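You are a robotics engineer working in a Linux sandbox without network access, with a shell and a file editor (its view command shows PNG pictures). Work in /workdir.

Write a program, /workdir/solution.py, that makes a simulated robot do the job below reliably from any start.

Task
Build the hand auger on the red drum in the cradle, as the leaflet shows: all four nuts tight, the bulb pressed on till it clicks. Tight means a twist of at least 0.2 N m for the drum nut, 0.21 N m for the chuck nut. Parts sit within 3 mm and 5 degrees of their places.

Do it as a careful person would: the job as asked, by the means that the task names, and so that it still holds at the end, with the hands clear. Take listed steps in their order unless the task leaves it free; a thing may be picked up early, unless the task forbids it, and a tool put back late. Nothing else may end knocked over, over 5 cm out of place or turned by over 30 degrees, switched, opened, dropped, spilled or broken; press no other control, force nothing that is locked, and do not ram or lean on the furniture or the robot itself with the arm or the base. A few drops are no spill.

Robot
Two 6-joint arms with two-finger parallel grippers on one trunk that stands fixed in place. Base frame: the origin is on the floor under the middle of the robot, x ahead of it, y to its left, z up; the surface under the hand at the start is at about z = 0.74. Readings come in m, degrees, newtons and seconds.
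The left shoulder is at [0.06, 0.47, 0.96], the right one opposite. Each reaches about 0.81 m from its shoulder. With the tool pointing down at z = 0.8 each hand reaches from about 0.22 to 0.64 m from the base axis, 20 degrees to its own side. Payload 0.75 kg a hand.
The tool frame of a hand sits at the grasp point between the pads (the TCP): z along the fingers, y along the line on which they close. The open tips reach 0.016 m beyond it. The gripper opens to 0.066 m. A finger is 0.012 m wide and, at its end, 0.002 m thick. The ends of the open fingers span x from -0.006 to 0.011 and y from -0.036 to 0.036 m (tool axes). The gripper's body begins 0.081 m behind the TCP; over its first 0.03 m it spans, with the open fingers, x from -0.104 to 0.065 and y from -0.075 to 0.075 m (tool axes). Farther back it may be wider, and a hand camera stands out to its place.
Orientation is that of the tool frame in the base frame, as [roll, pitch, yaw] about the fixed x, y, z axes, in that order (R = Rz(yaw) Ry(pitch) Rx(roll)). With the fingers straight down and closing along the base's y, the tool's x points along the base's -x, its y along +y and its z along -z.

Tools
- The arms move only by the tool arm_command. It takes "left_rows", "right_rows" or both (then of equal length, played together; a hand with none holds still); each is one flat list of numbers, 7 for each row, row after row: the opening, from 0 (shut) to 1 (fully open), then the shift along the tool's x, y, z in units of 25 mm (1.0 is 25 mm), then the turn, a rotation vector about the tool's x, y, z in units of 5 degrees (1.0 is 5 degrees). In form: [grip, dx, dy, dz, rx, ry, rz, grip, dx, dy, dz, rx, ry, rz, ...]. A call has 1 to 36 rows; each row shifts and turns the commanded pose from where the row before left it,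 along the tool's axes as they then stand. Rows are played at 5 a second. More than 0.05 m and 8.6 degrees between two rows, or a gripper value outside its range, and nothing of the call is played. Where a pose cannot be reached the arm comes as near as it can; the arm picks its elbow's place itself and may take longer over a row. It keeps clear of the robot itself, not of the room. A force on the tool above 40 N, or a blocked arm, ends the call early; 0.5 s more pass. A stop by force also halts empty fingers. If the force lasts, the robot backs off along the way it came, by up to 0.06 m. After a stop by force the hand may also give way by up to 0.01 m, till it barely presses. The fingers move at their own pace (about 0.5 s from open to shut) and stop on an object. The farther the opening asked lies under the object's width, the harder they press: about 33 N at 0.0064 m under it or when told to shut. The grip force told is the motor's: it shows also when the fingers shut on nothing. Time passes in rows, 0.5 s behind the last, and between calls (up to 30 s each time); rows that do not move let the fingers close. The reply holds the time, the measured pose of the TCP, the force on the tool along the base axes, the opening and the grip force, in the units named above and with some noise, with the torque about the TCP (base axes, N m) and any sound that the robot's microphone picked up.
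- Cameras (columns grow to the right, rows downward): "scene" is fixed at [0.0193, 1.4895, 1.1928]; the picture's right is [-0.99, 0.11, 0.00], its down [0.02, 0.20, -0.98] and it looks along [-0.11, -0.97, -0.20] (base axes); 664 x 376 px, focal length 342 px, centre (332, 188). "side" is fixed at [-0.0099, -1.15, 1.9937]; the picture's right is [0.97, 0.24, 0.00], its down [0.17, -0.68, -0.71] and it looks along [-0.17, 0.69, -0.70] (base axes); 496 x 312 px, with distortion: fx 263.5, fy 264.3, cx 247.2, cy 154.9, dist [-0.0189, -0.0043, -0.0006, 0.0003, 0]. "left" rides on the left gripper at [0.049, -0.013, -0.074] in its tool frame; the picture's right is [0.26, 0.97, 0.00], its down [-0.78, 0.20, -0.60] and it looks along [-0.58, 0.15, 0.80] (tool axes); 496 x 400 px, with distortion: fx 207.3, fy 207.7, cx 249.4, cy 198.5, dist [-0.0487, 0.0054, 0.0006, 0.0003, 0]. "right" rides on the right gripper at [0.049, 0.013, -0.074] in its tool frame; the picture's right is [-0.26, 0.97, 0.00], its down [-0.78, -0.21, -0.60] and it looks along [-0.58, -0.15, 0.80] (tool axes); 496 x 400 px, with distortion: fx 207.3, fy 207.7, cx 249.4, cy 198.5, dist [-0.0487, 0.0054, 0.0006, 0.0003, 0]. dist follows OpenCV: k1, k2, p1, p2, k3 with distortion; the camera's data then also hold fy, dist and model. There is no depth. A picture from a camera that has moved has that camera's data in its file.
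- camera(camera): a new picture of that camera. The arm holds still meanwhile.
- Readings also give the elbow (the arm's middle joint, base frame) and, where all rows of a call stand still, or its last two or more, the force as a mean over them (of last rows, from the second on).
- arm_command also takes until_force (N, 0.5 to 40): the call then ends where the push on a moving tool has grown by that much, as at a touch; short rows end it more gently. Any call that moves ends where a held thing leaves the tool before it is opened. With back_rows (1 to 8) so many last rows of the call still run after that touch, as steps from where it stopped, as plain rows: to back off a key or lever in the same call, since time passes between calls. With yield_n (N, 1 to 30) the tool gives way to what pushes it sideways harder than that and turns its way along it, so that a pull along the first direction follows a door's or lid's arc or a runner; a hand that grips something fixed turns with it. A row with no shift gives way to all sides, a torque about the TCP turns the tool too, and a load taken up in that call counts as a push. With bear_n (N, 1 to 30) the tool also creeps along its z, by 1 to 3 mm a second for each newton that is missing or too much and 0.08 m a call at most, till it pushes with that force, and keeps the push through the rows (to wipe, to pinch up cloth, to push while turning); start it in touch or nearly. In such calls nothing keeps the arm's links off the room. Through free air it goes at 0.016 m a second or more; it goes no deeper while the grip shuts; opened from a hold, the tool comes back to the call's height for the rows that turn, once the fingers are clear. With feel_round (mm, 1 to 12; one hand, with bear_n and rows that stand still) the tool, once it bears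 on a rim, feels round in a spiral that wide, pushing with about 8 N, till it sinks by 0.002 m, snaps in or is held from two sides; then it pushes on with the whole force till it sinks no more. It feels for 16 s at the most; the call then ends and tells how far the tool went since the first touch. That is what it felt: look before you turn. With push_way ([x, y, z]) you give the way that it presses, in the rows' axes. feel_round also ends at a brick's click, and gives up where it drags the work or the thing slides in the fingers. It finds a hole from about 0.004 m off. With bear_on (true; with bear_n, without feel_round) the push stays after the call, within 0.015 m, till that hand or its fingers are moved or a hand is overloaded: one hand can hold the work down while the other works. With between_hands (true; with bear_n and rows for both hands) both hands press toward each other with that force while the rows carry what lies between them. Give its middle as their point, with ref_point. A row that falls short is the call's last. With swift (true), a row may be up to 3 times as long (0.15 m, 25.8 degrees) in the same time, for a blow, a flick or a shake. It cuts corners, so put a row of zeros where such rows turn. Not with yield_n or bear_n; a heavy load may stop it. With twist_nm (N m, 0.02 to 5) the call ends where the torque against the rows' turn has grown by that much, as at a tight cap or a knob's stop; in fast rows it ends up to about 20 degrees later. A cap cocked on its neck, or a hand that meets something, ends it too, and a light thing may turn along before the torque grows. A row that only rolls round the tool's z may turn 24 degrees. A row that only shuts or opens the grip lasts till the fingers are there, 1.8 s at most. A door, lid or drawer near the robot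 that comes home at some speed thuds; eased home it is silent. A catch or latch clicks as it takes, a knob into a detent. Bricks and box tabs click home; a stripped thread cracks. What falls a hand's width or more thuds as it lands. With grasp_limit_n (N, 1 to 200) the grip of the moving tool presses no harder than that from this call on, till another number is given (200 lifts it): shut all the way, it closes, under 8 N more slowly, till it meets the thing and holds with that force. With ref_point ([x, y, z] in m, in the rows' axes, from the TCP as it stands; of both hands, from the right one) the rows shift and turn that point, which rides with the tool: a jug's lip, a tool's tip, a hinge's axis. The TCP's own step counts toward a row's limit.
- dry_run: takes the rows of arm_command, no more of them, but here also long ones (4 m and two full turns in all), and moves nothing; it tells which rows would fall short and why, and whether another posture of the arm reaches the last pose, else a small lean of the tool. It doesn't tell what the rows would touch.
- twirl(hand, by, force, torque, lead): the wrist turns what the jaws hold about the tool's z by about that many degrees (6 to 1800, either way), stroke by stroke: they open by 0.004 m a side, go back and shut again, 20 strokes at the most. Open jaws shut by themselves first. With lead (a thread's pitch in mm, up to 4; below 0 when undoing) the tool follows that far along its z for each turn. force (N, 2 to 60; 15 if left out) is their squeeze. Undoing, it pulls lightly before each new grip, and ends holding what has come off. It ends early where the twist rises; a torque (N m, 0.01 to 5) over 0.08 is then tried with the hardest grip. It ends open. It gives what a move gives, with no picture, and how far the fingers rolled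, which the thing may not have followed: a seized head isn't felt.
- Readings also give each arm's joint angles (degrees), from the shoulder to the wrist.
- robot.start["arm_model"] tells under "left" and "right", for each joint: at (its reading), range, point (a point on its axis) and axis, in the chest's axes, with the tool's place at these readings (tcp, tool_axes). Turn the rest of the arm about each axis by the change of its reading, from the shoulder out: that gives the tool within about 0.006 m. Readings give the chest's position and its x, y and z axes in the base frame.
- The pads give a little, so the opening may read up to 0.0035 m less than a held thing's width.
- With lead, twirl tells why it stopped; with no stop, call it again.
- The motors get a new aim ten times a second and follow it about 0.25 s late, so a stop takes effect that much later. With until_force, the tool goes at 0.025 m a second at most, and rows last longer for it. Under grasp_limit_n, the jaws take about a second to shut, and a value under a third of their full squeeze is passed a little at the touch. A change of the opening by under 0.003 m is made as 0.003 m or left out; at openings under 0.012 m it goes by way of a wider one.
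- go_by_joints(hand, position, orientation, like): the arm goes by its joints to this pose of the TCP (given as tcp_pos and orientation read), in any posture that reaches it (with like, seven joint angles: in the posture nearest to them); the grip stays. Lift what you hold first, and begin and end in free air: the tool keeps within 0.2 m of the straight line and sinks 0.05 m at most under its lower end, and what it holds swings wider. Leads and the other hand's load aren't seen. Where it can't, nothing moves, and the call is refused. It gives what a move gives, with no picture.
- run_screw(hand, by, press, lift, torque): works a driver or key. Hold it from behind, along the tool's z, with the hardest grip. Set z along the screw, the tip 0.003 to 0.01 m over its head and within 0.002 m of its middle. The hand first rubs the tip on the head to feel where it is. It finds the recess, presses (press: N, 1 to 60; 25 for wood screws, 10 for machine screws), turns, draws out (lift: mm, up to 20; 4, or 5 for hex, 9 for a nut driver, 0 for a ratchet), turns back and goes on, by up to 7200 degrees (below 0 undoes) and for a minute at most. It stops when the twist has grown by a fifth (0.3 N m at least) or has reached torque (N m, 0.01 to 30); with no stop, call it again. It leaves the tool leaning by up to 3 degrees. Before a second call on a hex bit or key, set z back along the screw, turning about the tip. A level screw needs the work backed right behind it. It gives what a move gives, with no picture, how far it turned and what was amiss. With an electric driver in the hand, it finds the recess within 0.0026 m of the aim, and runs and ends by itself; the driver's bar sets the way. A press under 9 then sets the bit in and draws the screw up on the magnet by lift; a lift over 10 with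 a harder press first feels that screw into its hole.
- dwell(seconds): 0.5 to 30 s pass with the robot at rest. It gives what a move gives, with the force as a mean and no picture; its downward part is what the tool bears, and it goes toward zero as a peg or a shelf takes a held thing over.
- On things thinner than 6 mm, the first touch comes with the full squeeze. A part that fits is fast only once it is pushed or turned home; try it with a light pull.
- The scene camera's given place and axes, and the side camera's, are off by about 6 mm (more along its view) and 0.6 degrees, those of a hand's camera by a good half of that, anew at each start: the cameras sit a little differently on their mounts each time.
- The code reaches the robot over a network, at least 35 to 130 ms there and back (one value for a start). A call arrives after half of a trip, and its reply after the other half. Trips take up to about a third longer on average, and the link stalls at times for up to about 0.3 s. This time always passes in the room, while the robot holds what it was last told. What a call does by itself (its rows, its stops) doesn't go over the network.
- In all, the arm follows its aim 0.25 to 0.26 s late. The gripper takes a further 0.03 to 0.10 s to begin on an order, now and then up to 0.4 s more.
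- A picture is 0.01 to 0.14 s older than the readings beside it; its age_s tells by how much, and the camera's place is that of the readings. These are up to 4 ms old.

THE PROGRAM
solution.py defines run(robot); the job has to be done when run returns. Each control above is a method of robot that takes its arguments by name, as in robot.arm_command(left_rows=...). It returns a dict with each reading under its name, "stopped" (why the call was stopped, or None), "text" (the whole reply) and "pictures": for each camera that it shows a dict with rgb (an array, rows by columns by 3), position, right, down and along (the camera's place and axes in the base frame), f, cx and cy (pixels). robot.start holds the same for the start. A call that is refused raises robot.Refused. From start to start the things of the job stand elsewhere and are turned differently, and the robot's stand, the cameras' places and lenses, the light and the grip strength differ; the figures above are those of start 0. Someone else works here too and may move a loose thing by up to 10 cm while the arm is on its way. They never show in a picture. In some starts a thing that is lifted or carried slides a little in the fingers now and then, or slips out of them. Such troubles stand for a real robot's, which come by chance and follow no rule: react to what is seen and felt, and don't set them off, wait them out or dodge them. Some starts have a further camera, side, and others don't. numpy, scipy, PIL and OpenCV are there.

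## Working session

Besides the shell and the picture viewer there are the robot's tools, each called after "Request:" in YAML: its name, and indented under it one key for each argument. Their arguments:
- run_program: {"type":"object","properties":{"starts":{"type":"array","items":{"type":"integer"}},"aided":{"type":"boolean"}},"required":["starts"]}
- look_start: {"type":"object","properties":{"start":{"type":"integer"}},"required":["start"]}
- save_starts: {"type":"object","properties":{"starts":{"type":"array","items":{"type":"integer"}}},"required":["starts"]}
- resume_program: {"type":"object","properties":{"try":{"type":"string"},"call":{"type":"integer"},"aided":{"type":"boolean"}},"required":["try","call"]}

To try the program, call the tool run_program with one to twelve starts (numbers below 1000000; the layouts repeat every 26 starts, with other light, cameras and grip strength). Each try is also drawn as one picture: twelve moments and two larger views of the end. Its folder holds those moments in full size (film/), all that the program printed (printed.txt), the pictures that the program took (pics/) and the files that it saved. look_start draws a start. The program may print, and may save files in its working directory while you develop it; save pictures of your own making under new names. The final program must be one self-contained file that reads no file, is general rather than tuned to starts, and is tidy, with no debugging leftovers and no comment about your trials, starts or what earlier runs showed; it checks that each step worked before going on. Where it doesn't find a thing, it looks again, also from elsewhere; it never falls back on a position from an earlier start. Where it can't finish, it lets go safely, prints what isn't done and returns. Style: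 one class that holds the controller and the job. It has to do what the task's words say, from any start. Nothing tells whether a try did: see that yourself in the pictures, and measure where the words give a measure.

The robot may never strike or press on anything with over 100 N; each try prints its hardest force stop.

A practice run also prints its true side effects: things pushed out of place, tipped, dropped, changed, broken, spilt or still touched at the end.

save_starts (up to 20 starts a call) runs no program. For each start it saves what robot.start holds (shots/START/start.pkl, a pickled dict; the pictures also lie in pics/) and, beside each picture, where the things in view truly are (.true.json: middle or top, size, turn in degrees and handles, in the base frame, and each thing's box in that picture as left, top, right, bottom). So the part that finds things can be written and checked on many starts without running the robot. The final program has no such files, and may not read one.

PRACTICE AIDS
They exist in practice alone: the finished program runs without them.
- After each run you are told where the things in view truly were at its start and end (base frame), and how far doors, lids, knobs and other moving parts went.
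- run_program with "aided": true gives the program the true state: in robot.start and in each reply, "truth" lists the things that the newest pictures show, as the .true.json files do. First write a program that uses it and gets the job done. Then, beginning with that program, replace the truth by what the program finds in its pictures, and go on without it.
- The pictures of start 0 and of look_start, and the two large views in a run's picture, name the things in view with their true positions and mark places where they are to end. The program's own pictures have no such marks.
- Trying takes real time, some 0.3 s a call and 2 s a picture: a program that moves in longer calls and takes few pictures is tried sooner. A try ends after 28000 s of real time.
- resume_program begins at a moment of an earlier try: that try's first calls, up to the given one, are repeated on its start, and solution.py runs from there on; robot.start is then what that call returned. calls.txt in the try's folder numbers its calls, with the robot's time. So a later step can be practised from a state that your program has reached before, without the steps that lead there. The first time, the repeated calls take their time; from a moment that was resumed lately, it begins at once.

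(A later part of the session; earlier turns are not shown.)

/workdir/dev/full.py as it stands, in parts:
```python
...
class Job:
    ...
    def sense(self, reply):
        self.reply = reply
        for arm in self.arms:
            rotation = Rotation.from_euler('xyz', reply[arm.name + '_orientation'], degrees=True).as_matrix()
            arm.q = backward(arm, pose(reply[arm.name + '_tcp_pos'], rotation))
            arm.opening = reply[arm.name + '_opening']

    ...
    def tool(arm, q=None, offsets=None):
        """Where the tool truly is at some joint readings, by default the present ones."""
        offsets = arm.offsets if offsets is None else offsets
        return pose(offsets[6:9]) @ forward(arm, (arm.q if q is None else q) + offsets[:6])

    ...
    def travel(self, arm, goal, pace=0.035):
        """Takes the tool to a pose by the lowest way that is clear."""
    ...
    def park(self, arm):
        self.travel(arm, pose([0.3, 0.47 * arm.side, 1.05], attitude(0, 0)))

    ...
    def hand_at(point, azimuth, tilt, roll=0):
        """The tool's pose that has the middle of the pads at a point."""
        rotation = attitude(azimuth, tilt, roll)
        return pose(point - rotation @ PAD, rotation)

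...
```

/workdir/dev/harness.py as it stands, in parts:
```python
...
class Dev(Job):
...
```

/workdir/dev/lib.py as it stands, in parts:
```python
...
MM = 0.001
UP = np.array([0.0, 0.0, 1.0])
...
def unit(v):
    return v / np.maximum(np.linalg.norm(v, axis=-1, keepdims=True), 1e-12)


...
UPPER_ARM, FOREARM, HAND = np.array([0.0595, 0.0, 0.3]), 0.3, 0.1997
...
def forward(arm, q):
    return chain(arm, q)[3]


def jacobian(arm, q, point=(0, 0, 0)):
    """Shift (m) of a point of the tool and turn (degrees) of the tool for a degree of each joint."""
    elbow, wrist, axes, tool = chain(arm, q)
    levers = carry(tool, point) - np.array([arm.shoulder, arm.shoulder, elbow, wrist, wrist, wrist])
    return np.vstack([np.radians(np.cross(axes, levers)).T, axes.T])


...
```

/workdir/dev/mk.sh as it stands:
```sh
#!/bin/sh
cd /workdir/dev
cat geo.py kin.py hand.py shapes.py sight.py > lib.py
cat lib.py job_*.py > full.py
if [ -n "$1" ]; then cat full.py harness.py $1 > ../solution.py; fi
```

```bash
cd /workdir; cat dev/job_0.py dev/job_1.py
```

```text
# ---------------------------------------------------------------- the job

OFFSET_SPREAD = np.array([1.5, 1.5, 2, 3, 3, 3, 0.006, 0.006, 0.006, 0.25, 0.25, 0.25])


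class Trouble(Exception):
    """A step that did not work out."""


class Job:
    """The controller of the two arms and the steps of building the auger."""

    def __init__(self, robot):
        self.robot = robot
        self.arms = [Bag(name=name, side=side, shoulder=np.array([0.06, 0.47 * side, 0.96]), grip=1.0, way=np.zeros(6),
                         offsets=np.zeros(12), held=None) for name, side in (('left', 1), ('right', -1))]
        self.things, self.sightings, self.drum = [], [], None
        self.sense(robot.start)
        for arm in self.arms:
            self.rebase(arm)
            arm.mount = inverse(forward(arm, arm.q)) @ make_view(robot.start['pictures'][arm.name]).pose

    # ------------------------------------------------------------ moving

    def sense(self, reply):
        self.reply = reply
        for arm in self.arms:
            rotation = Rotation.from_euler('xyz', reply[arm.name + '_orientation'], degrees=True).as_matrix()
            arm.q = backward(arm, pose(reply[arm.name + '_tcp_pos'], rotation))
            arm.opening = reply[arm.name + '_opening']

    @staticmethod
    def tool(arm, q=None, offsets=None):
        """Where the tool truly is at some joint readings, by default the present ones."""
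        offsets = arm.offsets if offsets is None else offsets
        return pose(offsets[6:9]) @ forward(arm, (arm.q if q is None else q) + offsets[:6])

    def eye(self, arm, q=None, offsets=None):
        offsets = arm.offsets if offsets is None else offsets
        return self.tool(arm, q, offsets) @ pose(rotation=spin(offsets[9:])) @ arm.mount

    @staticmethod
    def joints(arm, tool):
        """The joint readings that put the tool at a pose, or None if it is out of reach."""
        q = backward(arm, pose(-arm.offsets[6:9]) @ tool)
        if q is not None and (LOWEST < q - arm.offsets[:6]).all() and (q - arm.offsets[:6] < HIGHEST).all():
            return q - arm.offsets[:6]
        return None

    @staticmethod
    def lead(arm, q, way):
        """How far the joints' aims must lie beyond their places, against weight and friction."""
        return np.degrees(jacobian(arm, q)[2]) * SAG + way * FRICTION

    def play(self, arm, aims, grips=None, **options):
        """Sends aims for the joints as rows; tells whether all of them were played."""
        rows, last = [], arm.aim
        for aim, grip in zip(aims, grips or [arm.grip] * len(aims)):
            distance, angle = apart(forward(arm, last), forward(arm, aim))
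            stages = np.linspace(last, aim, int(max(distance / 0.04, angle / 7.5)) + 2)
            for a, b in zip(stages, stages[1:]):
                step = inverse(forward(arm, a)) @ forward(arm, b)
                rows.append([grip, *step[:3, 3] / 0.025, *spin_of(step[:3, :3]) / 5])
            last, arm.grip = aim, grip
        arm.aim = last
        for first in range(0, len(rows), 36):
            flat = [float(value) for row in rows[first:first + 36] for value in row]
            self.sense(self.robot.arm_command(**{arm.name + '_rows': flat}, **options))
            if self.reply['stopped']:
                arm.way = np.zeros(6)
                self.rebase(arm)
                return False
        return True

    def follow(self, arm, path, pace=0.03, rest=2, free=True, **options):
        """Leads the arm through joint readings in free air, by pace metres a row at the most."""
        aims, last = [], arm.q
        for q in path:
            distance, angle = apart(forward(arm, last), forward(arm, q))
            arm.way = np.where(abs(q - last) > 0.02, np.sign(q - last), arm.way)
            count = int(max(distance / pace, angle / 6, abs(q - last).max() / 6)) + 1
            aims += [stage + self.lead(arm, stage, arm.way) for stage in np.linspace(last, q, count + 1)[1:]]
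            last = q
        done = self.play(arm, aims + aims[-1:] * rest, **options)
        if free:
            self.rebase(arm)
        return done

    def rebase(self, arm):
        """Takes it that nothing but weight and friction holds the arm from its aim."""
        arm.aim = arm.q + self.lead(arm, arm.q, arm.way)

    def straight(self, arm, start, end, step=0.02):
        """Joint readings along a straight line of the tool, or None if part of it is out of reach."""
        distance, angle = apart(start, end)
        count = int(max(distance / step, angle / 6)) + 1
        path = [self.joints(arm, between(start, end, (k + 1) / count)) for k in range(count)]
        return None if any(q is None for q in path) else path

    def line(self, arm, tool, pace=0.02, **options):
        path = self.straight(arm, self.tool(arm), tool, pace)
        if path is None:
            raise Trouble('a straight way is out of reach')
        return self.follow(arm, path, 1.1 * pace, **options)

    def settle(self, arm, tool, point=(0, 0, 0), across=0.5 * MM, along=1.5 * MM, tries=6):
        """Corrects the arm till a point of the tool is at its place; tells how far off it is sideways."""
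        weights = np.array([1 / 0.1 / MM, 1 / 0.1 / MM, 1 / 0.4 / along, 2.5, 2.5, 2.5])
        for attempt in range(tries + 1):
            now = self.tool(arm)
            miss = np.r_[carry(tool, point) - carry(now, point), spin_of(tool[:3, :3] @ now[:3, :3].T)]
            if attempt == tries or np.hypot(*miss[:2]) < across and abs(miss[2]) < along and np.linalg.norm(miss[3:]) < 0.8:
                return np.hypot(*miss[:2])
            slope = jacobian(arm, arm.q + arm.offsets[:6], point) * weights[:, None]
            reluctance = np.ones(6)
            for _ in range(2):
                step = np.linalg.solve(slope.T @ slope + np.diag(reluctance ** 2), slope.T @ (miss * weights))
                reluctance = np.where(step * arm.way < 0, 1 + 12 * FRICTION, reluctance)
            step[abs(step) * np.linalg.norm(slope, axis=0) < 0.7] = 0
            self.follow(arm, [arm.q + step], rest=1)

    def set_grip(self, arm, opening, **options):
        """Opens or shuts the fingers to a width in metres."""
        self.play(arm, [arm.aim] * 2, [float(np.clip(opening / OPENING, 0, 1))] * 2, **options)

    # ------------------------------------------------------------ keeping clear

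    def posts(self, but=()):
        """The upright cylinders (x, y, radius, foot, top) that hold the known things."""
        rows = [np.c_[carry(thing.place, thing.kind.posts * [1, 1, 0, 0, 0] @ np.eye(5, 3))[:, :2], thing.kind.posts[:, 2],
                      thing.kind.posts[:, 3:] + thing.place[2, 3]]
                for thing in self.things if not any(thing is other for other in but)]
        return np.vstack(rows + [np.zeros((0, 5))])

    @staticmethod
    def clearance(points, posts):
        """How far some points are from the table, the leaflets behind it, the robot's stand and the posts."""
        x, z = points[:, 0], points[:, 2]
        room = min(z.min() - TABLE, 0.8 * (0.75 + 0.72 * (z - TABLE) - x).min(), np.maximum(x - 0.165, z - 0.9).min())
        low, high = points.min(0) - 0.03, points.max(0) + 0.03
        near = ((posts[:, :2] + posts[:, 2:3] > low[:2]) & (posts[:, :2] - posts[:, 2:3] < high[:2])).all(1)
        posts = posts[near & (posts[:, 4] > low[2])]
        points = points[points[:, 2] < posts[:, 4].max(initial=0) + 0.03, None]
        radial = np.hypot(points[..., 0] - posts[:, 0], points[..., 1] - posts[:, 1]) - posts[:, 2]
        upright = np.maximum(points[..., 2] - posts[:, 4], posts[:, 3] - points[..., 2])
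        return min(room, np.maximum(radial, upright).min(initial=0.03))

    def body(self, arm, opening=None):
        """Points on the hand and on what it holds, in the tool's frame."""
        points = [hand_points(arm.opening if opening is None else opening)]
        if arm.held:
            points += [carry(arm.held.grasp, [[x, y, 0] + polar(radius, angle, z) for angle in range(0, 360, 20)
                                              for z in np.linspace(foot, top, 2 + int((top - foot) / 0.02))])
                       for x, y, radius, foot, top in arm.held.kind.posts]
        return np.vstack(points)

    def raised(self, arm, tool, height):
        """The joint readings with the tool lifted to a height, and drawn in as far as reach demands."""
        inward = unit((arm.shoulder - tool[:3, 3]) * [1, 1, 0])
        for back in np.arange(0, 0.2, 0.01):
            q = self.joints(arm, pose(UP * max(height - tool[2, 3], 0) + back * inward) @ tool)
            if q is not None:
                return q
        return self.joints(arm, tool)

    def travel(self, arm, goal, pace=0.035):
        """Takes the tool to a pose by the lowest way that is clear."""
        if self.joints(arm, goal) is None:
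            raise Trouble('a place is out of reach')
        for _ in range(3):
            here, body, posts = self.tool(arm), self.body(arm), self.posts([arm.held])
            ends = [self.clearance(carry(tool, body), posts) for tool in (here, goal)]
            best = None
            for height in np.r_[0, np.arange(min(here[2, 3], goal[2, 3]) + 0.03, 1.2, 0.03)]:
                corners = [arm.q] + [self.raised(arm, tool, height) for tool in (here, goal) if tool[2, 3] < height]
                corners = [q for q in corners if q is not None] + [self.joints(arm, goal)]
                short = 0
                for a, b in zip(corners, corners[1:]):
                    for q in np.linspace(a, b, 2 + int(abs(b - a).max() / 2))[1:]:
                        tool = self.tool(arm, q)
                        points = carry(tool, body)
                        away = [np.linalg.norm((tool - end)[:2, 3]) for end in (here, goal)]
                        need = min(0.025, *(room - MM + 0.2 * apart(tool, end)[0] for room, end in zip(ends, (here, goal))))
                        floor = min(0.83, TABLE - 0.02 + 1.5 * min(away))
                        short = max(short, need - self.clearance(points, posts), floor - points[:, 2].min())
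                if best is None or short < best[0]:
                    best = short, corners[1:]
                if short <= 0:
                    break
            if self.follow(arm, best[1], pace) and apart(self.tool(arm), goal)[0] < 0.02:
                return
        raise Trouble('the arm does not get where it should')

    def park(self, arm):
        self.travel(arm, pose([0.3, 0.47 * arm.side, 1.05], attitude(0, 0)))

    # ------------------------------------------------------------ looking

    def look(self, arm):
        view = make_view(self.robot.camera(camera=arm.name)['pictures'][arm.name])
        view.arm, view.q, view.opening, view.pose = arm, arm.q, arm.opening, self.eye(arm)
        view.mount = inverse(self.tool(arm)) @ view.pose
        view.screens = list(zip(FINGERS, finger_places(arm.mount, arm.opening)))
        return view

    def gauge_camera(self, arm):
        """Finds how the camera sits on the hand, from the fingers seen against the wall."""
        best = 0.0, arm.mount
        for azimuth, tilt in ((0, 70), (-25, 60), (15, 45)):
            self.travel(arm, pose([0.45, 0.3 * arm.side, 1.1], attitude(azimuth * arm.side, tilt)))
            views = []
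            for opening in (OPENING, 0.033, 0.016):
                self.set_grip(arm, opening)
                views.append(self.look(arm))
            self.set_grip(arm, OPENING)
            mount, score = fit_mount(views, arm.mount)
            best = max(best, (score, mount), key=lambda pair: pair[0])
            if score > 0.85:
                break
        arm.mount = best[1]

    def vantage(self, arm, target, swing, tilt, roll, spot):
        """A clear tool pose that has a target at a spot of the tool's frame, or farther along the camera's ray through it."""
        radial = heading(target - arm.shoulder)
        body, posts = self.body(arm), self.posts([arm.held])
        for farther in np.arange(1, 2.5, 0.1):
            rotation = attitude(radial + swing, tilt, roll)
            tool = pose(target - rotation @ (arm.mount[:3, 3] + farther * (spot - arm.mount[:3, 3])), rotation)
            q = self.joints(arm, tool)
            if q is not None and q[2] > 28 and self.clearance(carry(tool, body), posts) > 0.02:
                return tool
        return None

    def sight_drum(self, view, reach, yaws=(0,)):
        found = sight(view, DRUM.shape, inverse(view.pose) @ self.drum.place, reach, yaws)
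        if found and found.score > 0.55:
            noise = 4 * found.covariance + np.diag(np.array([0.3 * MM] * 3 + [0.1] * 3) ** 2)
            self.sightings.append(Bag(arm=view.arm, q=view.q, place=found.place, weight=np.linalg.inv(np.linalg.cholesky(noise))))
            self.reconcile()
        return found

    def reconcile(self):
        """Finds the joints' offsets and the drum's place that best explain all sightings of the drum."""
        def misfit(x):
            drum = pose(x[24:27], turn('z', x[27]))
            rows = [x[:24] / np.tile(OFFSET_SPREAD, 2), [(x[26] - RIM) / 0.002]]
            for seen in self.sightings:
                place = inverse(self.eye(seen.arm, seen.q, x[:12] if seen.arm.side > 0 else x[12:24])) @ drum
                change = cv2.Rodrigues(place[:3, :3] @ seen.place[:3, :3].T)[0].ravel()
                rows.append(seen.weight @ np.r_[(place - seen.place)[:3, 3], np.degrees(change)])
            return np.concatenate(rows)

        start = np.r_[self.arms[0].offsets, self.arms[1].offsets, self.drum.place[:3, 3], heading(self.drum.place[:3, 0])]
        scale = np.r_[OFFSET_SPREAD, OFFSET_SPREAD, 0.006, 0.006, 0.006, 2]
        self.fitted = least_squares(misfit, start, x_scale=scale, loss='soft_l1', f_scale=2, max_nfev=8)
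        x = self.fitted.x
        self.arms[0].offsets, self.arms[1].offsets, self.drum.place = x[:12], x[12:24], pose(x[24:27], turn('z', x[27]))

    def gauge_arm(self, arm):
        """Looks at the drum from many sides, to learn how the arm's readings are off."""
        count = 0
        for swing, tilt, roll in ((0, 25, 0), (0, 10, 40), (35, 35, 0), (45, 55, 15), (0, 55, 0), (-45, 55, -15),
                                  (-35, 35, 0), (0, 15, -45), (0, 40, 0)):
            tool = self.vantage(arm, self.drum.place[:3, 3], swing, tilt, roll, np.array([0.005, 0, 0.14]))
            if tool is not None:
                self.travel(arm, tool)
                found = self.sight_drum(self.look(arm), 40 if count < 2 else 15, np.arange(-12, 13, 4) if count < 2 else (-4, 0, 4))
                count += bool(found and found.score > 0.55)
        if count < 3:
            raise Trouble('the drum is not seen well enough')

    # ------------------------------------------------------------ handling parts

    def refine(self, thing, views, spread=(4 * MM, 4 * MM, 3 * MM), yaw=3.0, reach=12):
        """Fits a standing thing's place to some views; tells how well its edges were met."""
        shape, place = thing.kind.shape, thing.place
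        anchor = UP * thing.kind.posts[0, 4] / 2
        normal, offset = np.diag(1 / np.array(spread) ** 2), np.zeros(3)
        for view in views:
            seen = inverse(view.pose) @ place
            edges = contour(view, shape, seen, view.screens)
            if len(edges.local) > 10:
                middle = carry(seen, anchor)
                ray = view.pose[:3, :3] @ rays_of(view, project(view, middle) + best_shift(view, edges, reach)[0])
                across = (np.eye(3) - np.outer(ray, ray)) * (view.focal[0] / np.linalg.norm(middle)) ** 2
                normal += across
                offset += across @ (view.pose[:3, 3] - carry(place, anchor))

        def moved(x):
            return nudged(place, np.r_[x[:3], 0, 0, x[3]])

        found = fit(lambda x: [(view, shape, inverse(view.pose) @ moved(x), view.screens) for view in views],
                    [*spread, yaw], (4, 3, 2, 1.5, 1.5), np.r_[np.linalg.solve(normal, offset), 0])
        thing.place = moved(found.x)
        return found

    def gauge_grasp(self, arm, spread=(1.5 * MM, 0.5 * MM, 1.5 * MM, 0.5, 1.0, 0.5)):
        """Fits how the held part sits in the fingers."""
        view, thing = self.look(arm), arm.held
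        pivot = pose(PAD)

        def moved(x):
            return nudged(pivot, x) @ inverse(pivot) @ thing.grasp

        found = fit(lambda x: [(view, thing.kind.shape, inverse(view.mount) @ moved(x), view.screens)], spread, (5, 4, 3, 2, 1.5, 1.5))
        thing.grasp = moved(found.x)
        return found

    @staticmethod
    def hand_at(point, azimuth, tilt, roll=0):
        """The tool's pose that has the middle of the pads at a point."""
        rotation = attitude(azimuth, tilt, roll)
        return pose(point - rotation @ PAD, rotation)

    def lower(self, arm, goal, point, step=3 * MM, stall=2 * MM):
        """Lowers the tool upright onto a pose, keeping a point of it in line; tells how far above it a touch stopped it."""
        while True:
            above = (carry(self.tool(arm), point) - carry(goal, point))[2]
            if above < 0.3 * MM:
                return above
            aim = max(above - step, 0)
            self.follow(arm, [self.joints(arm, pose(UP * aim) @ goal)], rest=1, free=False)
            miss = carry(self.tool(arm), point) - carry(goal, point)
            self.trace(arm, miss)
            if miss[2] - aim > min(stall, 0.7 * (above - aim)):
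                return miss[2]
            self.rebase(arm)
```

```bash
cd /workdir; cat dev/harness.py dev/e3.py dev/e4.py
```

```text
import pickle, time, sys, os
np.set_printoptions(precision=2, suppress=True, linewidth=170)
KINDS = {k.name: k for k in (DRUM, COIL, COVER, RING, GRIP, COLLET, NUT, CHUCK, BULB)}
NAMES = {'auger drum': DRUM, 'cable coil': COIL, 'drum cover': COVER, 'thrust ring': RING, 'pistol grip': GRIP, 'cable collet': COLLET,
         'drum nut': NUT, 'chuck nut': CHUCK, 'auger bulb': BULB}
class Spy:
    def __init__(s, robot, calls=0):
        s.robot = robot; s.start = robot.start; s.Refused = robot.Refused; s.calls = calls; s.log = []; s.truth = robot.start.get('truth'); s.tag = ''
    def __getattr__(s, name):
        def call(**kw):
            r = getattr(s.robot, name)(**kw); s.calls += 1
            if r.get('truth') is not None and name == 'camera': s.truth = r['truth']
            s.log.append(dict(n=s.calls, name=name, kw=kw, tag=s.tag, r={k: v for k, v in r.items() if k not in ('pictures',)}))
            if r.get('stopped'): print(f'  [{s.calls}] stopped:', r['stopped'], flush=True)
            elif name != 'camera' and 'short' in r.get('text', ''): print(f'  [{s.calls}] short:', [l for l in r['text'].split('\n') if 'short' in l], flush=True)
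            return r
        return call
class Dev(Job):
    def __init__(s, robot):
        s.views = []; super().__init__(Spy(robot)); s.t0 = time.time()
    def look(s, arm):
        v = super().look(arm); v.n = s.robot.calls; v.tag = s.robot.tag; v.truth = s.robot.truth
        w = Bag(**vars(v)); w.rgb = v.rgb.astype(np.uint8); w.arm = arm.name; w.screens = None; w.tool = s.tool(arm); w.mount = arm.mount; w.offsets = arm.offsets
        w.things = [(t.kind.name, t.place.copy()) for t in s.things]; w.held = arm.held and (arm.held.kind.name, arm.held.grasp.copy())
        s.views.append(w); return v
    def say(s, *a): print(f'[{s.robot.calls} {s.reply["clock"]:.0f}s {time.time() - s.t0:.0f}]', *a, flush=True)
    def dump(s):
        pickle.dump(s.views, open('views.pkl', 'wb')); pickle.dump(s.robot.log, open('log.pkl', 'wb'))
    def mark(s, name):
        d = {k: v for k, v in vars(s).items() if k not in ('robot', 'views', 'reply', 'fitted')}
        pickle.dump((s.robot.calls, d), open(f'state_{name}.pkl', 'wb')); s.say('MARK', name)
    @classmethod
    def resume(c, robot, path):
        s = c.__new__(c); calls, d = pickle.load(open(path, 'rb')); vars(s).update(d); s.robot = Spy(robot, calls); s.views = []; s.reply = robot.start; s.t0 = time.time()
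        for t in s.things: t.kind = KINDS.get(t.kind.name, t.kind)
        return s
    def layout(s):
        return s.layout_number
    def seed(s):
        for i in range(26):
            st = pickle.load(open(f'/workdir/shots/{i}/start.pkl', 'rb'))
            if np.allclose(st['left_tcp_pos'], s.robot.start['left_tcp_pos'], atol=.001): break
        else: raise Exception('no layout')
        s.layout_number = i; seen = []
        import json, glob
        for f in glob.glob(f'/workdir/shots/{i}/pics/*.true.json'):
            for t in json.load(open(f))['things']:
                if t['name'] in NAMES and t['centre'] not in seen:
                    seen.append(t['centre']); s.things.append(Bag(kind=NAMES[t['name']], place=place_of(t)))
        s.drum = s.thing(DRUM)
    def thing(s, kind, k=0): return [t for t in s.things if t.kind is kind][k]
def place_of(t):
    k = NAMES[t['name']]; c = np.array(t['centre']); p = np.r_[c[:2], t['foot_top_z'][0]]; yaw = t['yaw']
    if k is DRUM: return pose([c[0] - .012, c[1], RIM])
    if k is COVER: yaw += 90; p -= polar(.012, yaw)
    if k is GRIP: p -= polar(.0475, yaw)
    return pose(p, turn('z', yaw))
def run(robot):
    j = begin(robot)
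    try: main(j)
    finally: j.dump(); j.say('end')
def trace(s, arm, miss):
    T = s.tool(arm); s.say('  miss', miss * 1000, 'F', s.reply[arm.name + '_force'], 'open', arm.opening, 'lag', arm.aim - arm.q - s.lead(arm, arm.q, arm.way), s.reply.get('sound', ''))
Dev.trace = trace
def tru(s, name):
    return [(t['centre'], t['yaw'], t['tilt'], t['foot_top_z']) for t in s.robot.truth if t['name'] == name]
Dev.tru = tru
def reseed(j, arm):
    j.look(arm)
    for t in j.robot.truth:
        if t['name'] in ('cable coil', 'drum cover'): j.thing(NAMES[t['name']]).place = place_of(t)
def stance(j, arm, points, az, tilt, roll, opening, but):
    posts = j.posts(but); body = hand_points(opening); cost = 0
    for p in points:
        T = j.hand_at(p, az, tilt, roll); q = j.joints(arm, T)
        if q is None: return 99
        c = j.clearance(carry(T, body), posts)
        if c < .002: return 99
        cost = max(cost, max(0, 45 - q[2]) / 15 + max(0, 30 - q[4]) / 10 + abs(q[3]) / 90 + max(0, .015 - c) * 100)
    return cost
def take(j, arm, t, h, az, tilt, roll, opening, back=None, **kw):
    yaw = 3 if t.kind in (COVER, GRIP) else .001
    G = lambda: j.hand_at(t.place[:3, 3] + UP * h, az, tilt, roll)
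    back = UP * .04 if back is None else back
    j.set_grip(arm, opening)
    j.travel(arm, pose(back) @ G()); V = [j.look(arm)]; p0 = t.place[:3, 3]
    r = j.refine(t, V, yaw=yaw); j.say('pre', t.kind.name, (t.place[:3, 3] - p0) * 1000, round(r.score, 2), r.error[:3] * 1000)
    j.line(arm, G(), .008); j.settle(arm, G(), PAD, across=.001, along=.001, tries=3); V.append(j.look(arm)); p0 = t.place[:3, 3]
    r = j.refine(t, V, yaw=yaw, reach=6); j.say('at', (t.place[:3, 3] - p0) * 1000, np.round(r.scores, 2), r.error[:3] * 1000)
    j.settle(arm, G(), PAD, across=.001, along=.001, tries=3); j.say('off', (j.tool(arm) - G())[:3, 3] * 1000)
    t.grasp = inverse(j.tool(arm)) @ t.place; t.grasp[1, 3] -= carry(t.grasp, UP * h)[1]
    j.set_grip(arm, 0, **kw); j.set_grip(arm, 0); arm.held = t; j.say('shut', arm.opening, j.reply[arm.name + '_grip_force'])
    j.line(arm, pose(UP * .03) @ j.tool(arm), .008); regauge(j, arm)
def regauge(j, arm):
    t = arm.held; r = j.gauge_grasp(arm); W = j.tool(arm) @ t.grasp
    j.say('grasp', r.x[:3] * 1000, r.x[3:], 'score', round(r.score, 2), 'err', r.error[:3] * 1000, r.error[3:], 'world', W[:3, 3] * 1000, 'lean', np.degrees(W[:2, 2]), 'open', arm.opening,
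          [j.tru(n) for n in NAMES if NAMES[n] is t.kind])
def begin(robot):
    return Dev.resume(robot,'/workdir/runs/015_start0/state_gauged.pkl')
def main(j):
    L,R=j.arms; D=j.drum.place[:3,3]
    j.travel(L,pose([.36,.3,1.05],attitude(0,10))); reseed(j,L)
    t=j.thing(COIL); h=.175; seat=D-UP*.0165; tilt=25
    az=min(range(-90,60,5),key=lambda a:stance(j,L,[t.place[:3,3]+UP*z for z in (h,h+.04)],a,tilt,0,.03,[t]))
    az2=min(range(-90,60,5),key=lambda a:stance(j,L,[seat+UP*z for z in (h,h+.05)],a,tilt,0,.03,[t])); j.say(az,az2)
    j.travel(L,j.vantage(L,t.place[:3,3]+UP*.06,0,20,0,np.array([-.03,0,.12]))); r=j.refine(t,[j.look(L)],(.006,.006,.002),.001); j.say(t.place[:3,3],r.score)
    take(j,L,t,h,az,tilt,0,.05)
    def goal():
        W=j.tool(L)@t.grasp; rel=heading(W[:3,0])+az2-heading(j.tool(L)[:3,2]); return pose(seat,turn('z',rel))@inverse(t.grasp)
    G=goal(); j.travel(L,pose(UP*.045)@G,.02); regauge(j,L); G=goal(); foot=t.grasp[:3,3]
    j.line(L,pose(UP*.024)@G,.008); j.say('settled',j.settle(L,pose(UP*.024)@G,foot)*1000); regauge(j,L); j.mark('coil_hover')
    a=j.lower(L,pose(-UP*.004)@G,foot); j.say('above',a*1000-4); regauge(j,L)
    j.set_grip(L,.03); L.held=None; t.place=pose(seat); j.line(L,j.tool(L)@pose([0,0,-.05])); j.look(L); j.say(j.tru('cable coil')); j.mark('coil')
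from scipy.optimize import nnls
import itertools
FLIPS=[c for n in range(4) for c in itertools.combinations(range(6),n)]
def correct(j,arm,tool,point,risk,gain=1.0,rest=1,rot=1.0):
    now=j.tool(arm); miss=np.r_[carry(tool,point)-carry(now,point),spin_of(tool[:3,:3]@now[:3,:3].T)]
    w=np.array([1/MM,1/MM,.3/MM,.4*rot,.4*rot,.4*rot]); S=jacobian(arm,arm.q+arm.offsets[:6],point)*w[:,None]; best=None
    base=np.where(arm.way==0,1,arm.way)
    for f in FLIPS:
        way=base.copy(); way[list(f)]*=-1
        u,r=nnls(np.vstack([S*way,.1*np.eye(6)]),np.r_[miss*w,np.zeros(6)]); c=r*r+sum(risk[k]**2 for k in f)
        if best is None or c<best[0]: best=c,way,u
    _,way,u=best
    aim=arm.q+way*u+j.lead(arm,arm.q+way*u,way-(1-gain)*(way-arm.way)); arm.way=way
    j.play(arm,[aim]*(1+rest)); j.rebase(arm)
    return way!=base
def begin(robot): return Dev(robot)
def main(j):
    L,R=j.arms; rng=np.random.default_rng(int(j.robot.start['left_tcp_pos'][0]*1e4)); j.park(R); out=[]
    risk=np.array([1,.6,1.0,.4,.5,.1])
    for k in range(6):
        while True:
            G=j.hand_at(np.array([rng.uniform(.45,.6),rng.uniform(0,.2),rng.uniform(.93,1.0)]),rng.uniform(-70,-10),rng.uniform(30,45)); q=j.joints(L,G)
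            if q is not None and 32<q[2]<85 and j.joints(L,pose(UP*.04)@G) is not None: break
        for mode in 'ABCD':
            j.travel(L,pose(UP*.035+rng.normal(0,.003,3))@G); M=[]; F=[]
            for h in (18,14,11,8,6,4,2,0,-2):
                T=pose(UP*h*MM)@G
                if mode=='A': j.follow(L,[j.joints(L,T)],rest=1); f=0
                elif mode=='B': f=correct(j,L,T,PAD,risk*.6,.8).sum()
                elif mode=='C': f=correct(j,L,T,PAD,risk*1.5,.8).sum()
                elif mode=='D':
                    rad=unit((G[:3,3]-L.shoulder)*[1,1,0]); T=pose((rad+np.cross(UP,rad))*.2*max(h-4,0)*MM)@T; f=correct(j,L,T,PAD,risk*1.5,.8).sum()
                now=j.tool(L); m=turn('z',-q[0])@(carry(now,PAD)-carry(T,PAD))*1000; M.append(np.r_[m,apart(now,T)[1],f])
            out.append((mode,q,np.array(M)))
    pickle.dump(out,open('out.pkl','wb'))
```

```bash
cd /workdir; cat tmp/lg.py tmp/tq3.py tmp/vs.py tmp/zoom.py tmp/o.py dev/dbg.py; ls runs runs/016_start0; cat runs/016_start0/printed.txt | cut -c1-260
```

```text
import sys; sys.path.insert(0,'/workdir/dev')
from lib import *; from dbg import *
np.set_printoptions(precision=2,suppress=True,linewidth=200)
L=pickle.load(open(f'/workdir/runs/{sys.argv[1]}/log.pkl','rb')); a,b=int(sys.argv[2]),int(sys.argv[3]); h=sys.argv[4] if len(sys.argv)>4 else 'left'
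arm=Bag(shoulder=np.array([.06,.47*(1 if h=='left' else -1),.96])); q0=None
for l in L:
    r=l['r']
    if h+'_tcp_pos' not in r: continue
    T=pose(r[h+'_tcp_pos'],Rotation.from_euler('xyz',r[h+'_orientation'],degrees=True).as_matrix()); q=backward(arm,T)
    if a<=l['n']<=b and q0 is not None:
        rows=np.array(l['kw'].get(h+'_rows',[0]*7)).reshape(-1,7); C=T0
        for w in rows: C=C@pose(w[1:4]*.025,spin(w[4:]*5))
        qc=backward(arm,C)
        print(l['n'],len(rows),'cmd',None if qc is None else qc-q0,'got',q-q0,'q',q.round(0),'dp',(T-T0)[:3,3]*1000,'F',r[h+'_force'],r[h+'_opening'],r.get('sound',''))
    q0,T0=q,T
import sys; sys.path.insert(0,'/workdir/dev')
from lib import *; from dbg import *
np.set_printoptions(precision=2,suppress=True,linewidth=200)
L=pickle.load(open(f'/workdir/runs/{sys.argv[1]}/log.pkl','rb')); a,b=int(sys.argv[2]),int(sys.argv[3]); h=sys.argv[4] if len(sys.argv)>4 else 'left'
arm=Bag(shoulder=np.array([.06,.47*(1 if h=='left' else -1),.96])); q0=None
for l in L:
    r=l['r']
    if h+'_tcp_pos' not in r: continue
    T=pose(r[h+'_tcp_pos'],Rotation.from_euler('xyz',r[h+'_orientation'],degrees=True).as_matrix()); q=backward(arm,T)
    J=np.degrees(jacobian(arm,q,(0,0,-HAND))[:3]); F=np.array(r.get(h+'_mean force',r[h+'_force'])); tau=-J[:,:3].T@F
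    if a<=l['n']<=b and q0 is not None:
        rows=np.array(l['kw'].get(h+'_rows',[0]*7)).reshape(-1,7); C=T0
        for w in rows: C=C@pose(w[1:4]*.025,spin(w[4:]*5))
        qc=backward(arm,C)
        print(l['n'],len(rows),'cmd',(qc-q0)[:3],'got',(q-q0)[:3],'dlag',(qc-q)[:3],'dtau/kp',(tau-tau0)/STIFFNESS[:3],'tau',tau,'M',jacobian(arm,q)[3:,3:].T@r[h+'_ft_torque'])
    q0,T0,tau0=q,T,tau
import sys; sys.path.insert(0,'/workdir/dev')
from lib import *; from dbg import *
def views(run):
    V=pickle.load(open(f'/workdir/runs/{run}/views.pkl','rb'))
    for v in V: v.rgb=v.rgb.astype(np.float32); v.screens=list(zip(FINGERS,finger_places(v.mount,v.opening)))
    return V
if __name__=='__main__':
    V=views(sys.argv[1]); a,b=int(sys.argv[2]),int(sys.argv[3]); sc=float(sys.argv[4]) if len(sys.argv)>4 else .75
    sheet([overlay(v,[],sc,label=f'{v.n} {v.tag}') for v in V if a<=v.n<=b],'/workdir/tmp/v.png',int(3/sc+.01))
import sys; sys.path.insert(0,'/workdir/tmp')
from vs import *
def crop(v,c,half,size=370,gamma=.7,edges=[]):
    return overlay(v,edges,size,gamma=gamma,box=(max(0,int(c[0]-half)),max(0,int(c[1]-half)),int(c[0]+half),int(c[1]+half)),label=f'{v.n}')
if __name__=='__main__':
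    V=views(sys.argv[1]); ims=[]
    for a in sys.argv[3:]:
        n,x,y,h=map(int,a.split(',')); v=[v for v in V if v.n==n][0]
        ims.append(crop(v,(495-x,399-y),h,int(sys.argv[2])))
    sheet(ims,'/workdir/tmp/v.png',1500//int(sys.argv[2]))
import pickle,glob,sys,numpy as np
np.set_printoptions(precision=2,suppress=True,linewidth=200)
O=sum([pickle.load(open(f,'rb')) for f in glob.glob(f'/workdir/runs/{sys.argv[1]}_*/out.pkl')],[])
for m in sorted({o[0] for o in O}):
    A=np.array([o[2] for o in O if o[0]==m]); print(m,len(A))
    for k,n in enumerate(['rad','tan','z','rot','flips']): print('  ',n,'rms',np.sqrt((A[:,:,k]**2).mean(0)),'mean',A[:,-4:,k].mean().round(2))
import cv2,numpy as np,pickle,sys
sys.path.insert(0,'/workdir/dev')
np.set_printoptions(precision=3, suppress=True, linewidth=170)
def overlay(view, edgesets, scale=4, margin=15, gamma=0.8, box=None, label=None):
    pts=np.vstack([e.pixels for e in edgesets]) if edgesets else np.array([[0,0],[495,399.]])
    H,W=view.rgb.shape[:2]
    if len(pts)==0: pts=np.array([[0,0],[W-1,H-1.]])
    x0,y0=np.maximum(pts.min(0)-margin,0).astype(int); x1,y1=np.minimum(pts.max(0)+margin,[W,H]).astype(int)
    if box: x0,y0,x1,y1=box
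    im=(255*(view.rgb[y0:y1,x0:x1,::-1]/255)**gamma).astype(np.uint8)
    if scale>20: scale=scale/max(im.shape[:2])
    im=cv2.resize(im,None,fx=scale,fy=scale,interpolation=cv2.INTER_CUBIC)
    for e in edgesets:
        for p,o in zip(e.pixels,e.outer):
            q=((p-[x0,y0]+0.5)*scale-0.5)
            cv2.circle(im,tuple((q*16).round().astype(int)),16 if scale>2.5 else 8,(0,255,0) if o else (255,255,0),-1,cv2.LINE_AA,4)
    if W==496 and H==400: im=cv2.rotate(im,cv2.ROTATE_180)
    if label: cv2.putText(im,label,(3,12),0,0.45,(0,255,255),1)
    return im
def sheet(ims,out,cols=4):
    h=max(i.shape[0] for i in ims); w=max(i.shape[1] for i in ims)
    ims=[cv2.copyMakeBorder(i,0,h-i.shape[0]+2,0,w-i.shape[1]+2,0) for i in ims]
    cols=min(cols,len(ims))
    while len(ims)%cols: ims.append(np.zeros_like(ims[0]))
    cv2.imwrite(out,np.vstack([np.hstack(ims[i:i+cols]) for i in range(0,len(ims),cols)]))
def plot(series,w=380,h=280,title='',lines=True):
    im=np.full((h,w,3),255,np.uint8); P=np.vstack([np.c_[x,y] for x,y in series]); lo,hi=P.min(0),P.max(0); hi=np.maximum(hi,lo+1e-9)
    for k,(x,y) in enumerate(series):
        c=[(200,0,0),(0,0,220),(0,150,0),(0,140,200),(160,0,160),(0,0,0)][k%6]
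        p=np.c_[10+(np.array(x)-lo[0])/(hi[0]-lo[0])*(w-20),h-10-(np.array(y)-lo[1])/(hi[1]-lo[1])*(h-40)].astype(np.int32)
        if lines: cv2.polylines(im,[p],False,c,1,cv2.LINE_AA)
        for q in p: cv2.circle(im,tuple(map(int,q)),2,c,-1)
    cv2.putText(im,title+' x[%.2f,%.2f] y[%.2f,%.2f]'%(lo[0],hi[0],lo[1],hi[1]),(4,14),0,0.42,(0,0,0),1)
    return im
runs:
003_start8
004_start0
005_start0
006_start0
007_start0
007_start3
008_start0
009_start0
010_start0
010_start11
010_start17
010_start20
010_start7
010_start8
011_start19
011_start3
012_start0
012_start1
012_start2
012_start3
012_start4
012_start5
013_start1
014_start1
015_start0
015_start7
016_start0
017_start0
017_start1
017_start2

runs/016_start0:
calls.txt
film
film.png
log.pkl
pics
printed.txt
solution.py
state_coil.pkl
state_coil_hover.pkl
views.pkl
[54 101s 1] -5 -35
[56 104s 3] [0.63 0.36 0.74] 0.6648829541587601
[59 111s 6] pre coil [0.25 0.12 1.69] 0.63 [0.6  0.16 0.81]
[62 114s 8] at [ 0.09  0.04 -0.31] [0.63 0.63] [0.29 0.1  0.32]
[62 114s 8] off [-0.78  0.16  0.4 ]
[64 117s 10] shut 0.0055 33.2
[66 119s 12] grasp [-0.1  -0.21  0.19] [ 0.36 -0.01 -0.16] score 0.44 err [1.03 0.26 0.77] [0.24 0.38 0.46] world [614.74 359.75 750.68] lean [2.03 0.25] open 0.0055 [[([0.62, 0.359, 0.852], -96.0, 1, [0.752, 0.951])]]
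[69 128s 17] grasp [-0.16  0.01 -0.2 ] [-0.01  0.18  0.01] score 0.58 err [1.02 0.26 0.79] [0.24 0.37 0.46] world [533.28 105.19 836.88] lean [-0.91 -0.55] open 0.0055 [[([0.533, 0.101, 0.937], -125.0, 2, [0.836, 1.038])]]
[76 136s 22] settled 3.156055420313706
[77 136s 22] grasp [-0.18  0.04 -0.55] [ 0.08  0.08 -0.04] score 0.58 err [0.98 0.25 0.73] [0.23 0.36 0.46] world [527.81 104.8  813.41] lean [-0.38  0.17] open 0.0055 [[([0.528, 0.102, 0.913], -129.0, 1, [0.813, 1.013])]]
[77 136s 22] MARK coil_hover
[78 137s 23]   miss [-1.51 -1.8  32.03] F [-17.1, 12.3, -10.4] open 0.0055 lag [ 0.08  0.38  0.25  0.22 -0.41  0.12] 
[78 137s 23] above 28.02902805318275
[79 137s 24] grasp [-0.35  0.01 -0.73] [-0.01  0.13  0.  ] score 0.58 err [0.92 0.23 0.73] [0.23 0.34 0.45] world [524.19 100.68 816.16] lean [0.21 0.28] open 0.0055 [[([0.526, 0.098, 0.915], -128.0, 1, [0.816, 1.014])]]
[82 140s 25] [([0.523, 0.101, 0.882], -132.0, 0, [0.784, 0.98])]
[82 140s 25] MARK coil
[82 140s 25] end
```

View /workdir/start0/pics/000_scene.png

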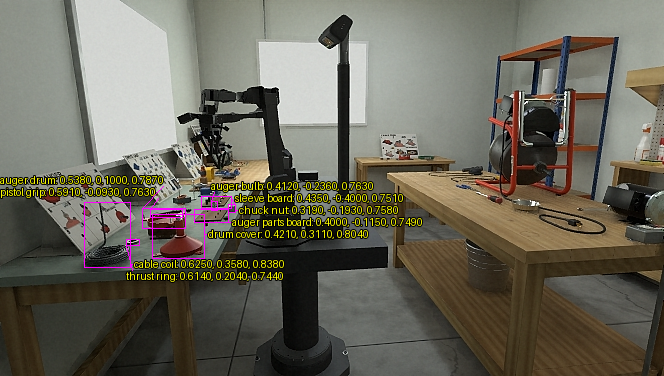

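```bash
cd /workdir; head -c 5000 tmp/all.txt; python3 -c "
import pickle
l=pickle.load(open('runs/016_start0/log.pkl','rb'))
print(l[-5]['r']['text']); print(l[-5]['r'].keys())"
```

```text
0 ['scene', 'right', 'left', 'side'] [0.3099, 0.1717, 1.0729] [0.3429, -0.0876, 0.9884] [-0.0, 0.0001, 0.9602]
    cable coil [0.625, 0.358, 0.838] [0.127, 0.127, 0.196] -96.0 0 0.74 {}
    drum cover [0.421, 0.311, 0.804] [0.164, 0.161, 0.128] -60.0 0 0.74 {}
    thrust ring [0.614, 0.204, 0.744] [0.042, 0.042, 0.009] 58.0 0 0.74 {}
    pistol grip [0.591, -0.093, 0.763] [0.134, 0.039, 0.046] 2.0 0 0.74 {}
    cable collet [0.393, 0.027, 0.747] [0.016, 0.016, 0.014] 149.0 0 0.74 {}
    drum nut [0.321, -0.046, 0.747] [0.025, 0.025, 0.015] -125.0 0 0.74 {}
    drum nut [0.661, -0.163, 0.747] [0.025, 0.025, 0.015] 102.0 0 0.74 {}
    drum nut [0.53, -0.211, 0.747] [0.025, 0.025, 0.015] -40.0 0 0.74 {}
    chuck nut [0.319, -0.193, 0.758] [0.032, 0.032, 0.036] 10.0 0 0.74 {}
    auger bulb [0.412, -0.236, 0.763] [0.024, 0.024, 0.047] 11.0 0 0.74 {}
    auger parts board [0.4, -0.115, 0.749] [0.17, 0.116, 0.019] -90.0 0 0.74 {}
    auger drum [0.538, 0.1, 0.787] [0.164, 0.161, 0.07] -90.0 0 0.752 {}
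    thick washer [0.407, -0.319, 0.758] [0.018, 0.018, 0.002] -90.0 0 0.757 {}
    thick washer [0.407, -0.373, 0.758] [0.018, 0.018, 0.002] -90.0 0 0.757 {}
    sleeve board [0.435, -0.4, 0.751] [0.21, 0.116, 0.023] -90.0 0 0.74 {}
    thumb nut [0.407, -0.427, 0.756] [0.025, 0.025, 0.015] -90.0 0 0.749 {}
1 ['scene', 'right', 'left', 'side'] [0.3142, 0.1629, 1.0771] [0.2805, -0.0718, 1.065] [0.0001, 0.0001, 0.96]
    cable coil [0.616, 0.353, 0.838] [0.127, 0.127, 0.196] 90.0 0 0.74 {}
    drum cover [0.421, 0.361, 0.804] [0.164, 0.161, 0.128] -60.0 0 0.74 {}
    thrust ring [0.462, -0.199, 0.744] [0.042, 0.042, 0.009] 82.0 0 0.74 {}
    pistol grip [0.592, -0.063, 0.763] [0.134, 0.039, 0.046] 100.0 0 0.74 {}
    cable collet [0.543, -0.157, 0.747] [0.016, 0.016, 0.014] -8.0 0 0.74 {}
    drum nut [0.648, 0.072, 0.747] [0.025, 0.025, 0.015] -8.0 0 0.74 {}
    drum nut [0.391, -0.172, 0.747] [0.025, 0.025, 0.015] 112.0 0 0.74 {}
    drum nut [0.336, -0.197, 0.747] [0.025, 0.025, 0.015] 145.0 0 0.74 {}
    chuck nut [0.406, 0.197, 0.758] [0.032, 0.032, 0.036] -29.0 0 0.74 {}
    auger bulb [0.396, 0.095, 0.763] [0.024, 0.024, 0.047] -136.0 0 0.74 {}
    auger parts board [0.4, -0.065, 0.749] [0.17, 0.116, 0.019] -90.0 0 0.74 {}
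    auger drum [0.538, 0.15, 0.787] [0.164, 0.161, 0.07] -90.0 0 0.752 {}
    thick washer [0.407, -0.269, 0.758] [0.018, 0.018, 0.002] -90.0 0 0.757 {}
    short sleeve [0.467, -0.269, 0.762] [0.013, 0.013, 0.027] -90.0 0 0.749 {}
    thick washer [0.407, -0.323, 0.758] [0.018, 0.018, 0.002] -90.0 0 0.757 {}
    short sleeve [0.467, -0.323, 0.762] [0.013, 0.013, 0.027] -90.0 0 0.749 {}
2 ['scene', 'right', 'left', 'side'] [0.3112, 0.1697, 1.052] [0.3449, -0.0793, 1.0144] [-0.0001, 0.0001, 0.9599]
    cable coil [0.64, 0.359, 0.838] [0.127, 0.127, 0.196] 94.0 0 0.74 {}
    drum cover [0.421, 0.311, 0.804] [0.164, 0.161, 0.128] -60.0 0 0.74 {}
    thrust ring [0.393, 0.12, 0.744] [0.042, 0.042, 0.009] 162.0 0 0.74 {}
    pistol grip [0.537, -0.121, 0.763] [0.134, 0.039, 0.046] -138.0 0 0.74 {}
    cable collet [0.356, 0.019, 0.747] [0.016, 0.016, 0.014] 40.0 0 0.74 {}
    drum nut [0.405, 0.004, 0.747] [0.025, 0.025, 0.015] 44.0 0 0.74 {}
    drum nut [0.402, 0.059, 0.747] [0.025, 0.025, 0.015] -34.0 0 0.74 {}
    drum nut [0.457, -0.246, 0.747] [0.025, 0.025, 0.015] 138.0 0 0.74 {}
    chuck nut [0.545, -0.257, 0.758] [0.032, 0.032, 0.036] 112.0 0 0.74 {}
    auger bulb [0.362, -0.251, 0.763] [0.024, 0.024, 0.047] -30.0 0 0.74 {}
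    auger parts board [0.4, -0.115, 0.749] [0.17, 0.116, 0.019] -90.0 0 0.74 {}
    auger drum [0.537, 0.1, 0.787] [0.164, 0.161, 0.07] -90.0 0 0.752 {}
    thick washer [0.407, -0.319, 0.758] [0.018, 0.018, 0.002] -90.0 0 0.757 {}
    short sleeve [0.467, -0.319, 0.762] [0.013, 0.013, 0.027] -90.0 0 0.749 {}
    thick washer [0.407, -0.373, 0.758] [0.018, 0.018, 0.002] -90.0 0 0.757 {}
    short sleeve [0.467, -0.373, 0.762] [0.013, 0.013, 0.027] -90.0 0 0.749 {}
3 ['scene', 'right', 'left', 'side'] [0.28, 0.0766, 1.0675] [0.3718, -0.1921, 1.0135] [0.0, -0.0001, 0.96]
    cable coil [0.584, 0.179, 0.838] [0.127, 0.127, 0.196] -95.0 0 0.74 {}
    drum cover [0.349, 0.228, 0.804] [0.164, 0.161, 0.128] -7.0 0 0.74 {}
    thrust ring [0.615, -0.079, 0.744] [0.042, 0.042, 0.009] -98.0 0 0.74 {}
    pistol grip [0.594, -0.179, 0.763] [0.134, 0.039, 0.046] -11.0 0 0.74 {}
    cable collet [0.341, -0.049, 0.747] [0.016, 0.016, 0.014] -5.0 0 0.74 {}
    drum nut [0.337, 0.066, 0.747] [0.025, 0.025, 0.015] -15.0 0 0.74 {}
    drum nut [0.353, -0.201, 0.757] [0.025, 0.025, 0.015] -98.0 4 0.748 {}
    drum nut [0.468, -0.32, 0.747] [0.025, 0.025, 0.015] 158.0 0 0.74 {}
    chuck nut [0.484, -0.237, 0.758] [0.032, 0.032, 0.036] 8.0 0 0.74 {}
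    auger bulb [0.485, -0.15, 0.763] [0.024, 0.024, 0.047] 144.0 0 0.74 {}
    auger parts board [0.328, -0.242, 0.749] [0.17, 0.116, 0.019] -97.0 0 0.74 {}
    auger drum [0.488, 0.0, 0.787] [0.164, 0.161, 0.07] -90.0 0 0.752 {}
    short clock: 136.8
left_tcp_pos: [0.5213, 0.1038, 0.9975]
left_orientation: [-176.8, 24.8, 144.6]
left_force: [-17.1, 12.3, -10.4]
left_ft_torque: [-0.06, -0.15, -0.04]
left_opening: 0.0055
left_grip_force: 32.9
left_joint angles: [37.7, 30.9, 0.0, 60.7, 2.5, 63.6, 0.9]
left_elbow: [0.2218, 0.3449, 1.1869]
right_tcp_pos: [0.2916, -0.4751, 1.0465]
right_orientation: [179.5, 0.0, -179.6]
right_force: [2.2, 0.3, -0.1]
right_ft_torque: [-0.03, -0.02, 0.01]
right_opening: 0.0658
right_grip_force: 0.0
right_joint angles: [-1.7, -24.1, 0.0, 116.4, 0.5, 87.8, -2.2]
right_elbow: [-0.0081, -0.4682, 1.258]
left joints allow a turn about the tool's z of: [170.0, -170.0]
chest position: [0.0001, 0.0001, 0.9602]
chest axes: [[1.0, 0.0, -0.0001], [0.0, 1.0, 0.0], [0.0001, 0.0, 1.0]]
dict_keys(['stopped', 'text', 'clock', 'left_tcp_pos', 'left_orientation', 'left_force', 'left_ft_torque', 'left_opening', 'left_grip_force', 'left_joint angles', 'left_elbow', 'right_tcp_pos', 'right_orientation', 'right_force', 'right_ft_torque', 'right_opening', 'right_grip_force', 'right_joint angles', 'right_elbow', "left joints allow a turn about the tool's z of", 'chest position', 'chest axes', 'truth'])
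```

```bash
cd /workdir; cat > dev/e5.py <<'EOF'
def begin(robot): return Dev(robot)
def raw(j,arm,moves,rest=1,**kw):
    R=j.tool(arm)[:3,:3] if not hasattr(j,'R') else j.R
    rows=[x for m in moves for x in [1,*(R.T@np.array(m)*MM/.025),0,0,0]]+[1,0,0,0,0,0,0]*rest
    j.sense(j.robot.arm_command(**{arm.name+'_rows':[float(x) for x in rows]},**kw))
def torque(j,arm):
    r=j.reply; F=np.array(r.get(arm.name+'_mean force',r[arm.name+'_force']))
    return -np.r_[np.degrees(jacobian(arm,arm.q,(0,0,-HAND))[:3,:3]).T@F, jacobian(arm,arm.q)[3:,3:].T@r[arm.name+'_ft_torque']]
def main(j):
    L,R=j.arms; j.park(R)
    G=j.hand_at(np.array([.52,.12,.93]),-35,35); j.travel(L,G); j.R=forward(L,L.aim)[:3,:3]
    rad=unit((G[:3,3]-L.shoulder)*[1,1,0]); tan=np.cross(UP,rad); B=np.array([rad,tan,UP])
    def do(moves,tag,rest=1,**kw):
        q0=L.q; raw(j,L,[np.array(m,float)@B for m in moves],rest,**kw); j.cmd=j.cmd+np.sum(moves,0)
        print(tag,'cmd',j.cmd,'err',B@(j.tool(L)[:3,3]-G[:3,3])*1000-j.cmd,'dq',L.q-q0,'tau',torque(j,L),flush=True)
    j.cmd=np.zeros(3)
    for k in range(4): do([(0,0,10)]*3+[(0,0,0)]+[(0,0,-5)]*6,'cycle')
    for k in range(4): do([(.5,.5,10),(0,0,10),(0,0,10)]+[(0,0,0)]+[(0,0,-5)]*6,'shift')
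    for k in range(3): do([(0,0,0)],'still')
    for k in range(14): do([(0,0,-1)],'1mm')
    for k in range(8): do([(0,0,-1)]*3,'3x1mm')
    for k in range(12): do([(1,0,0)],'rad')
    for k in range(12): do([(-1,0,0)],'-rad')
    for k in range(6): do([(0,1,0)],'tan')
    for k in range(6): do([(0,-1,0)],'-tan')
EOF
dev/mk.sh e5.py
```

```text
(no output)
```

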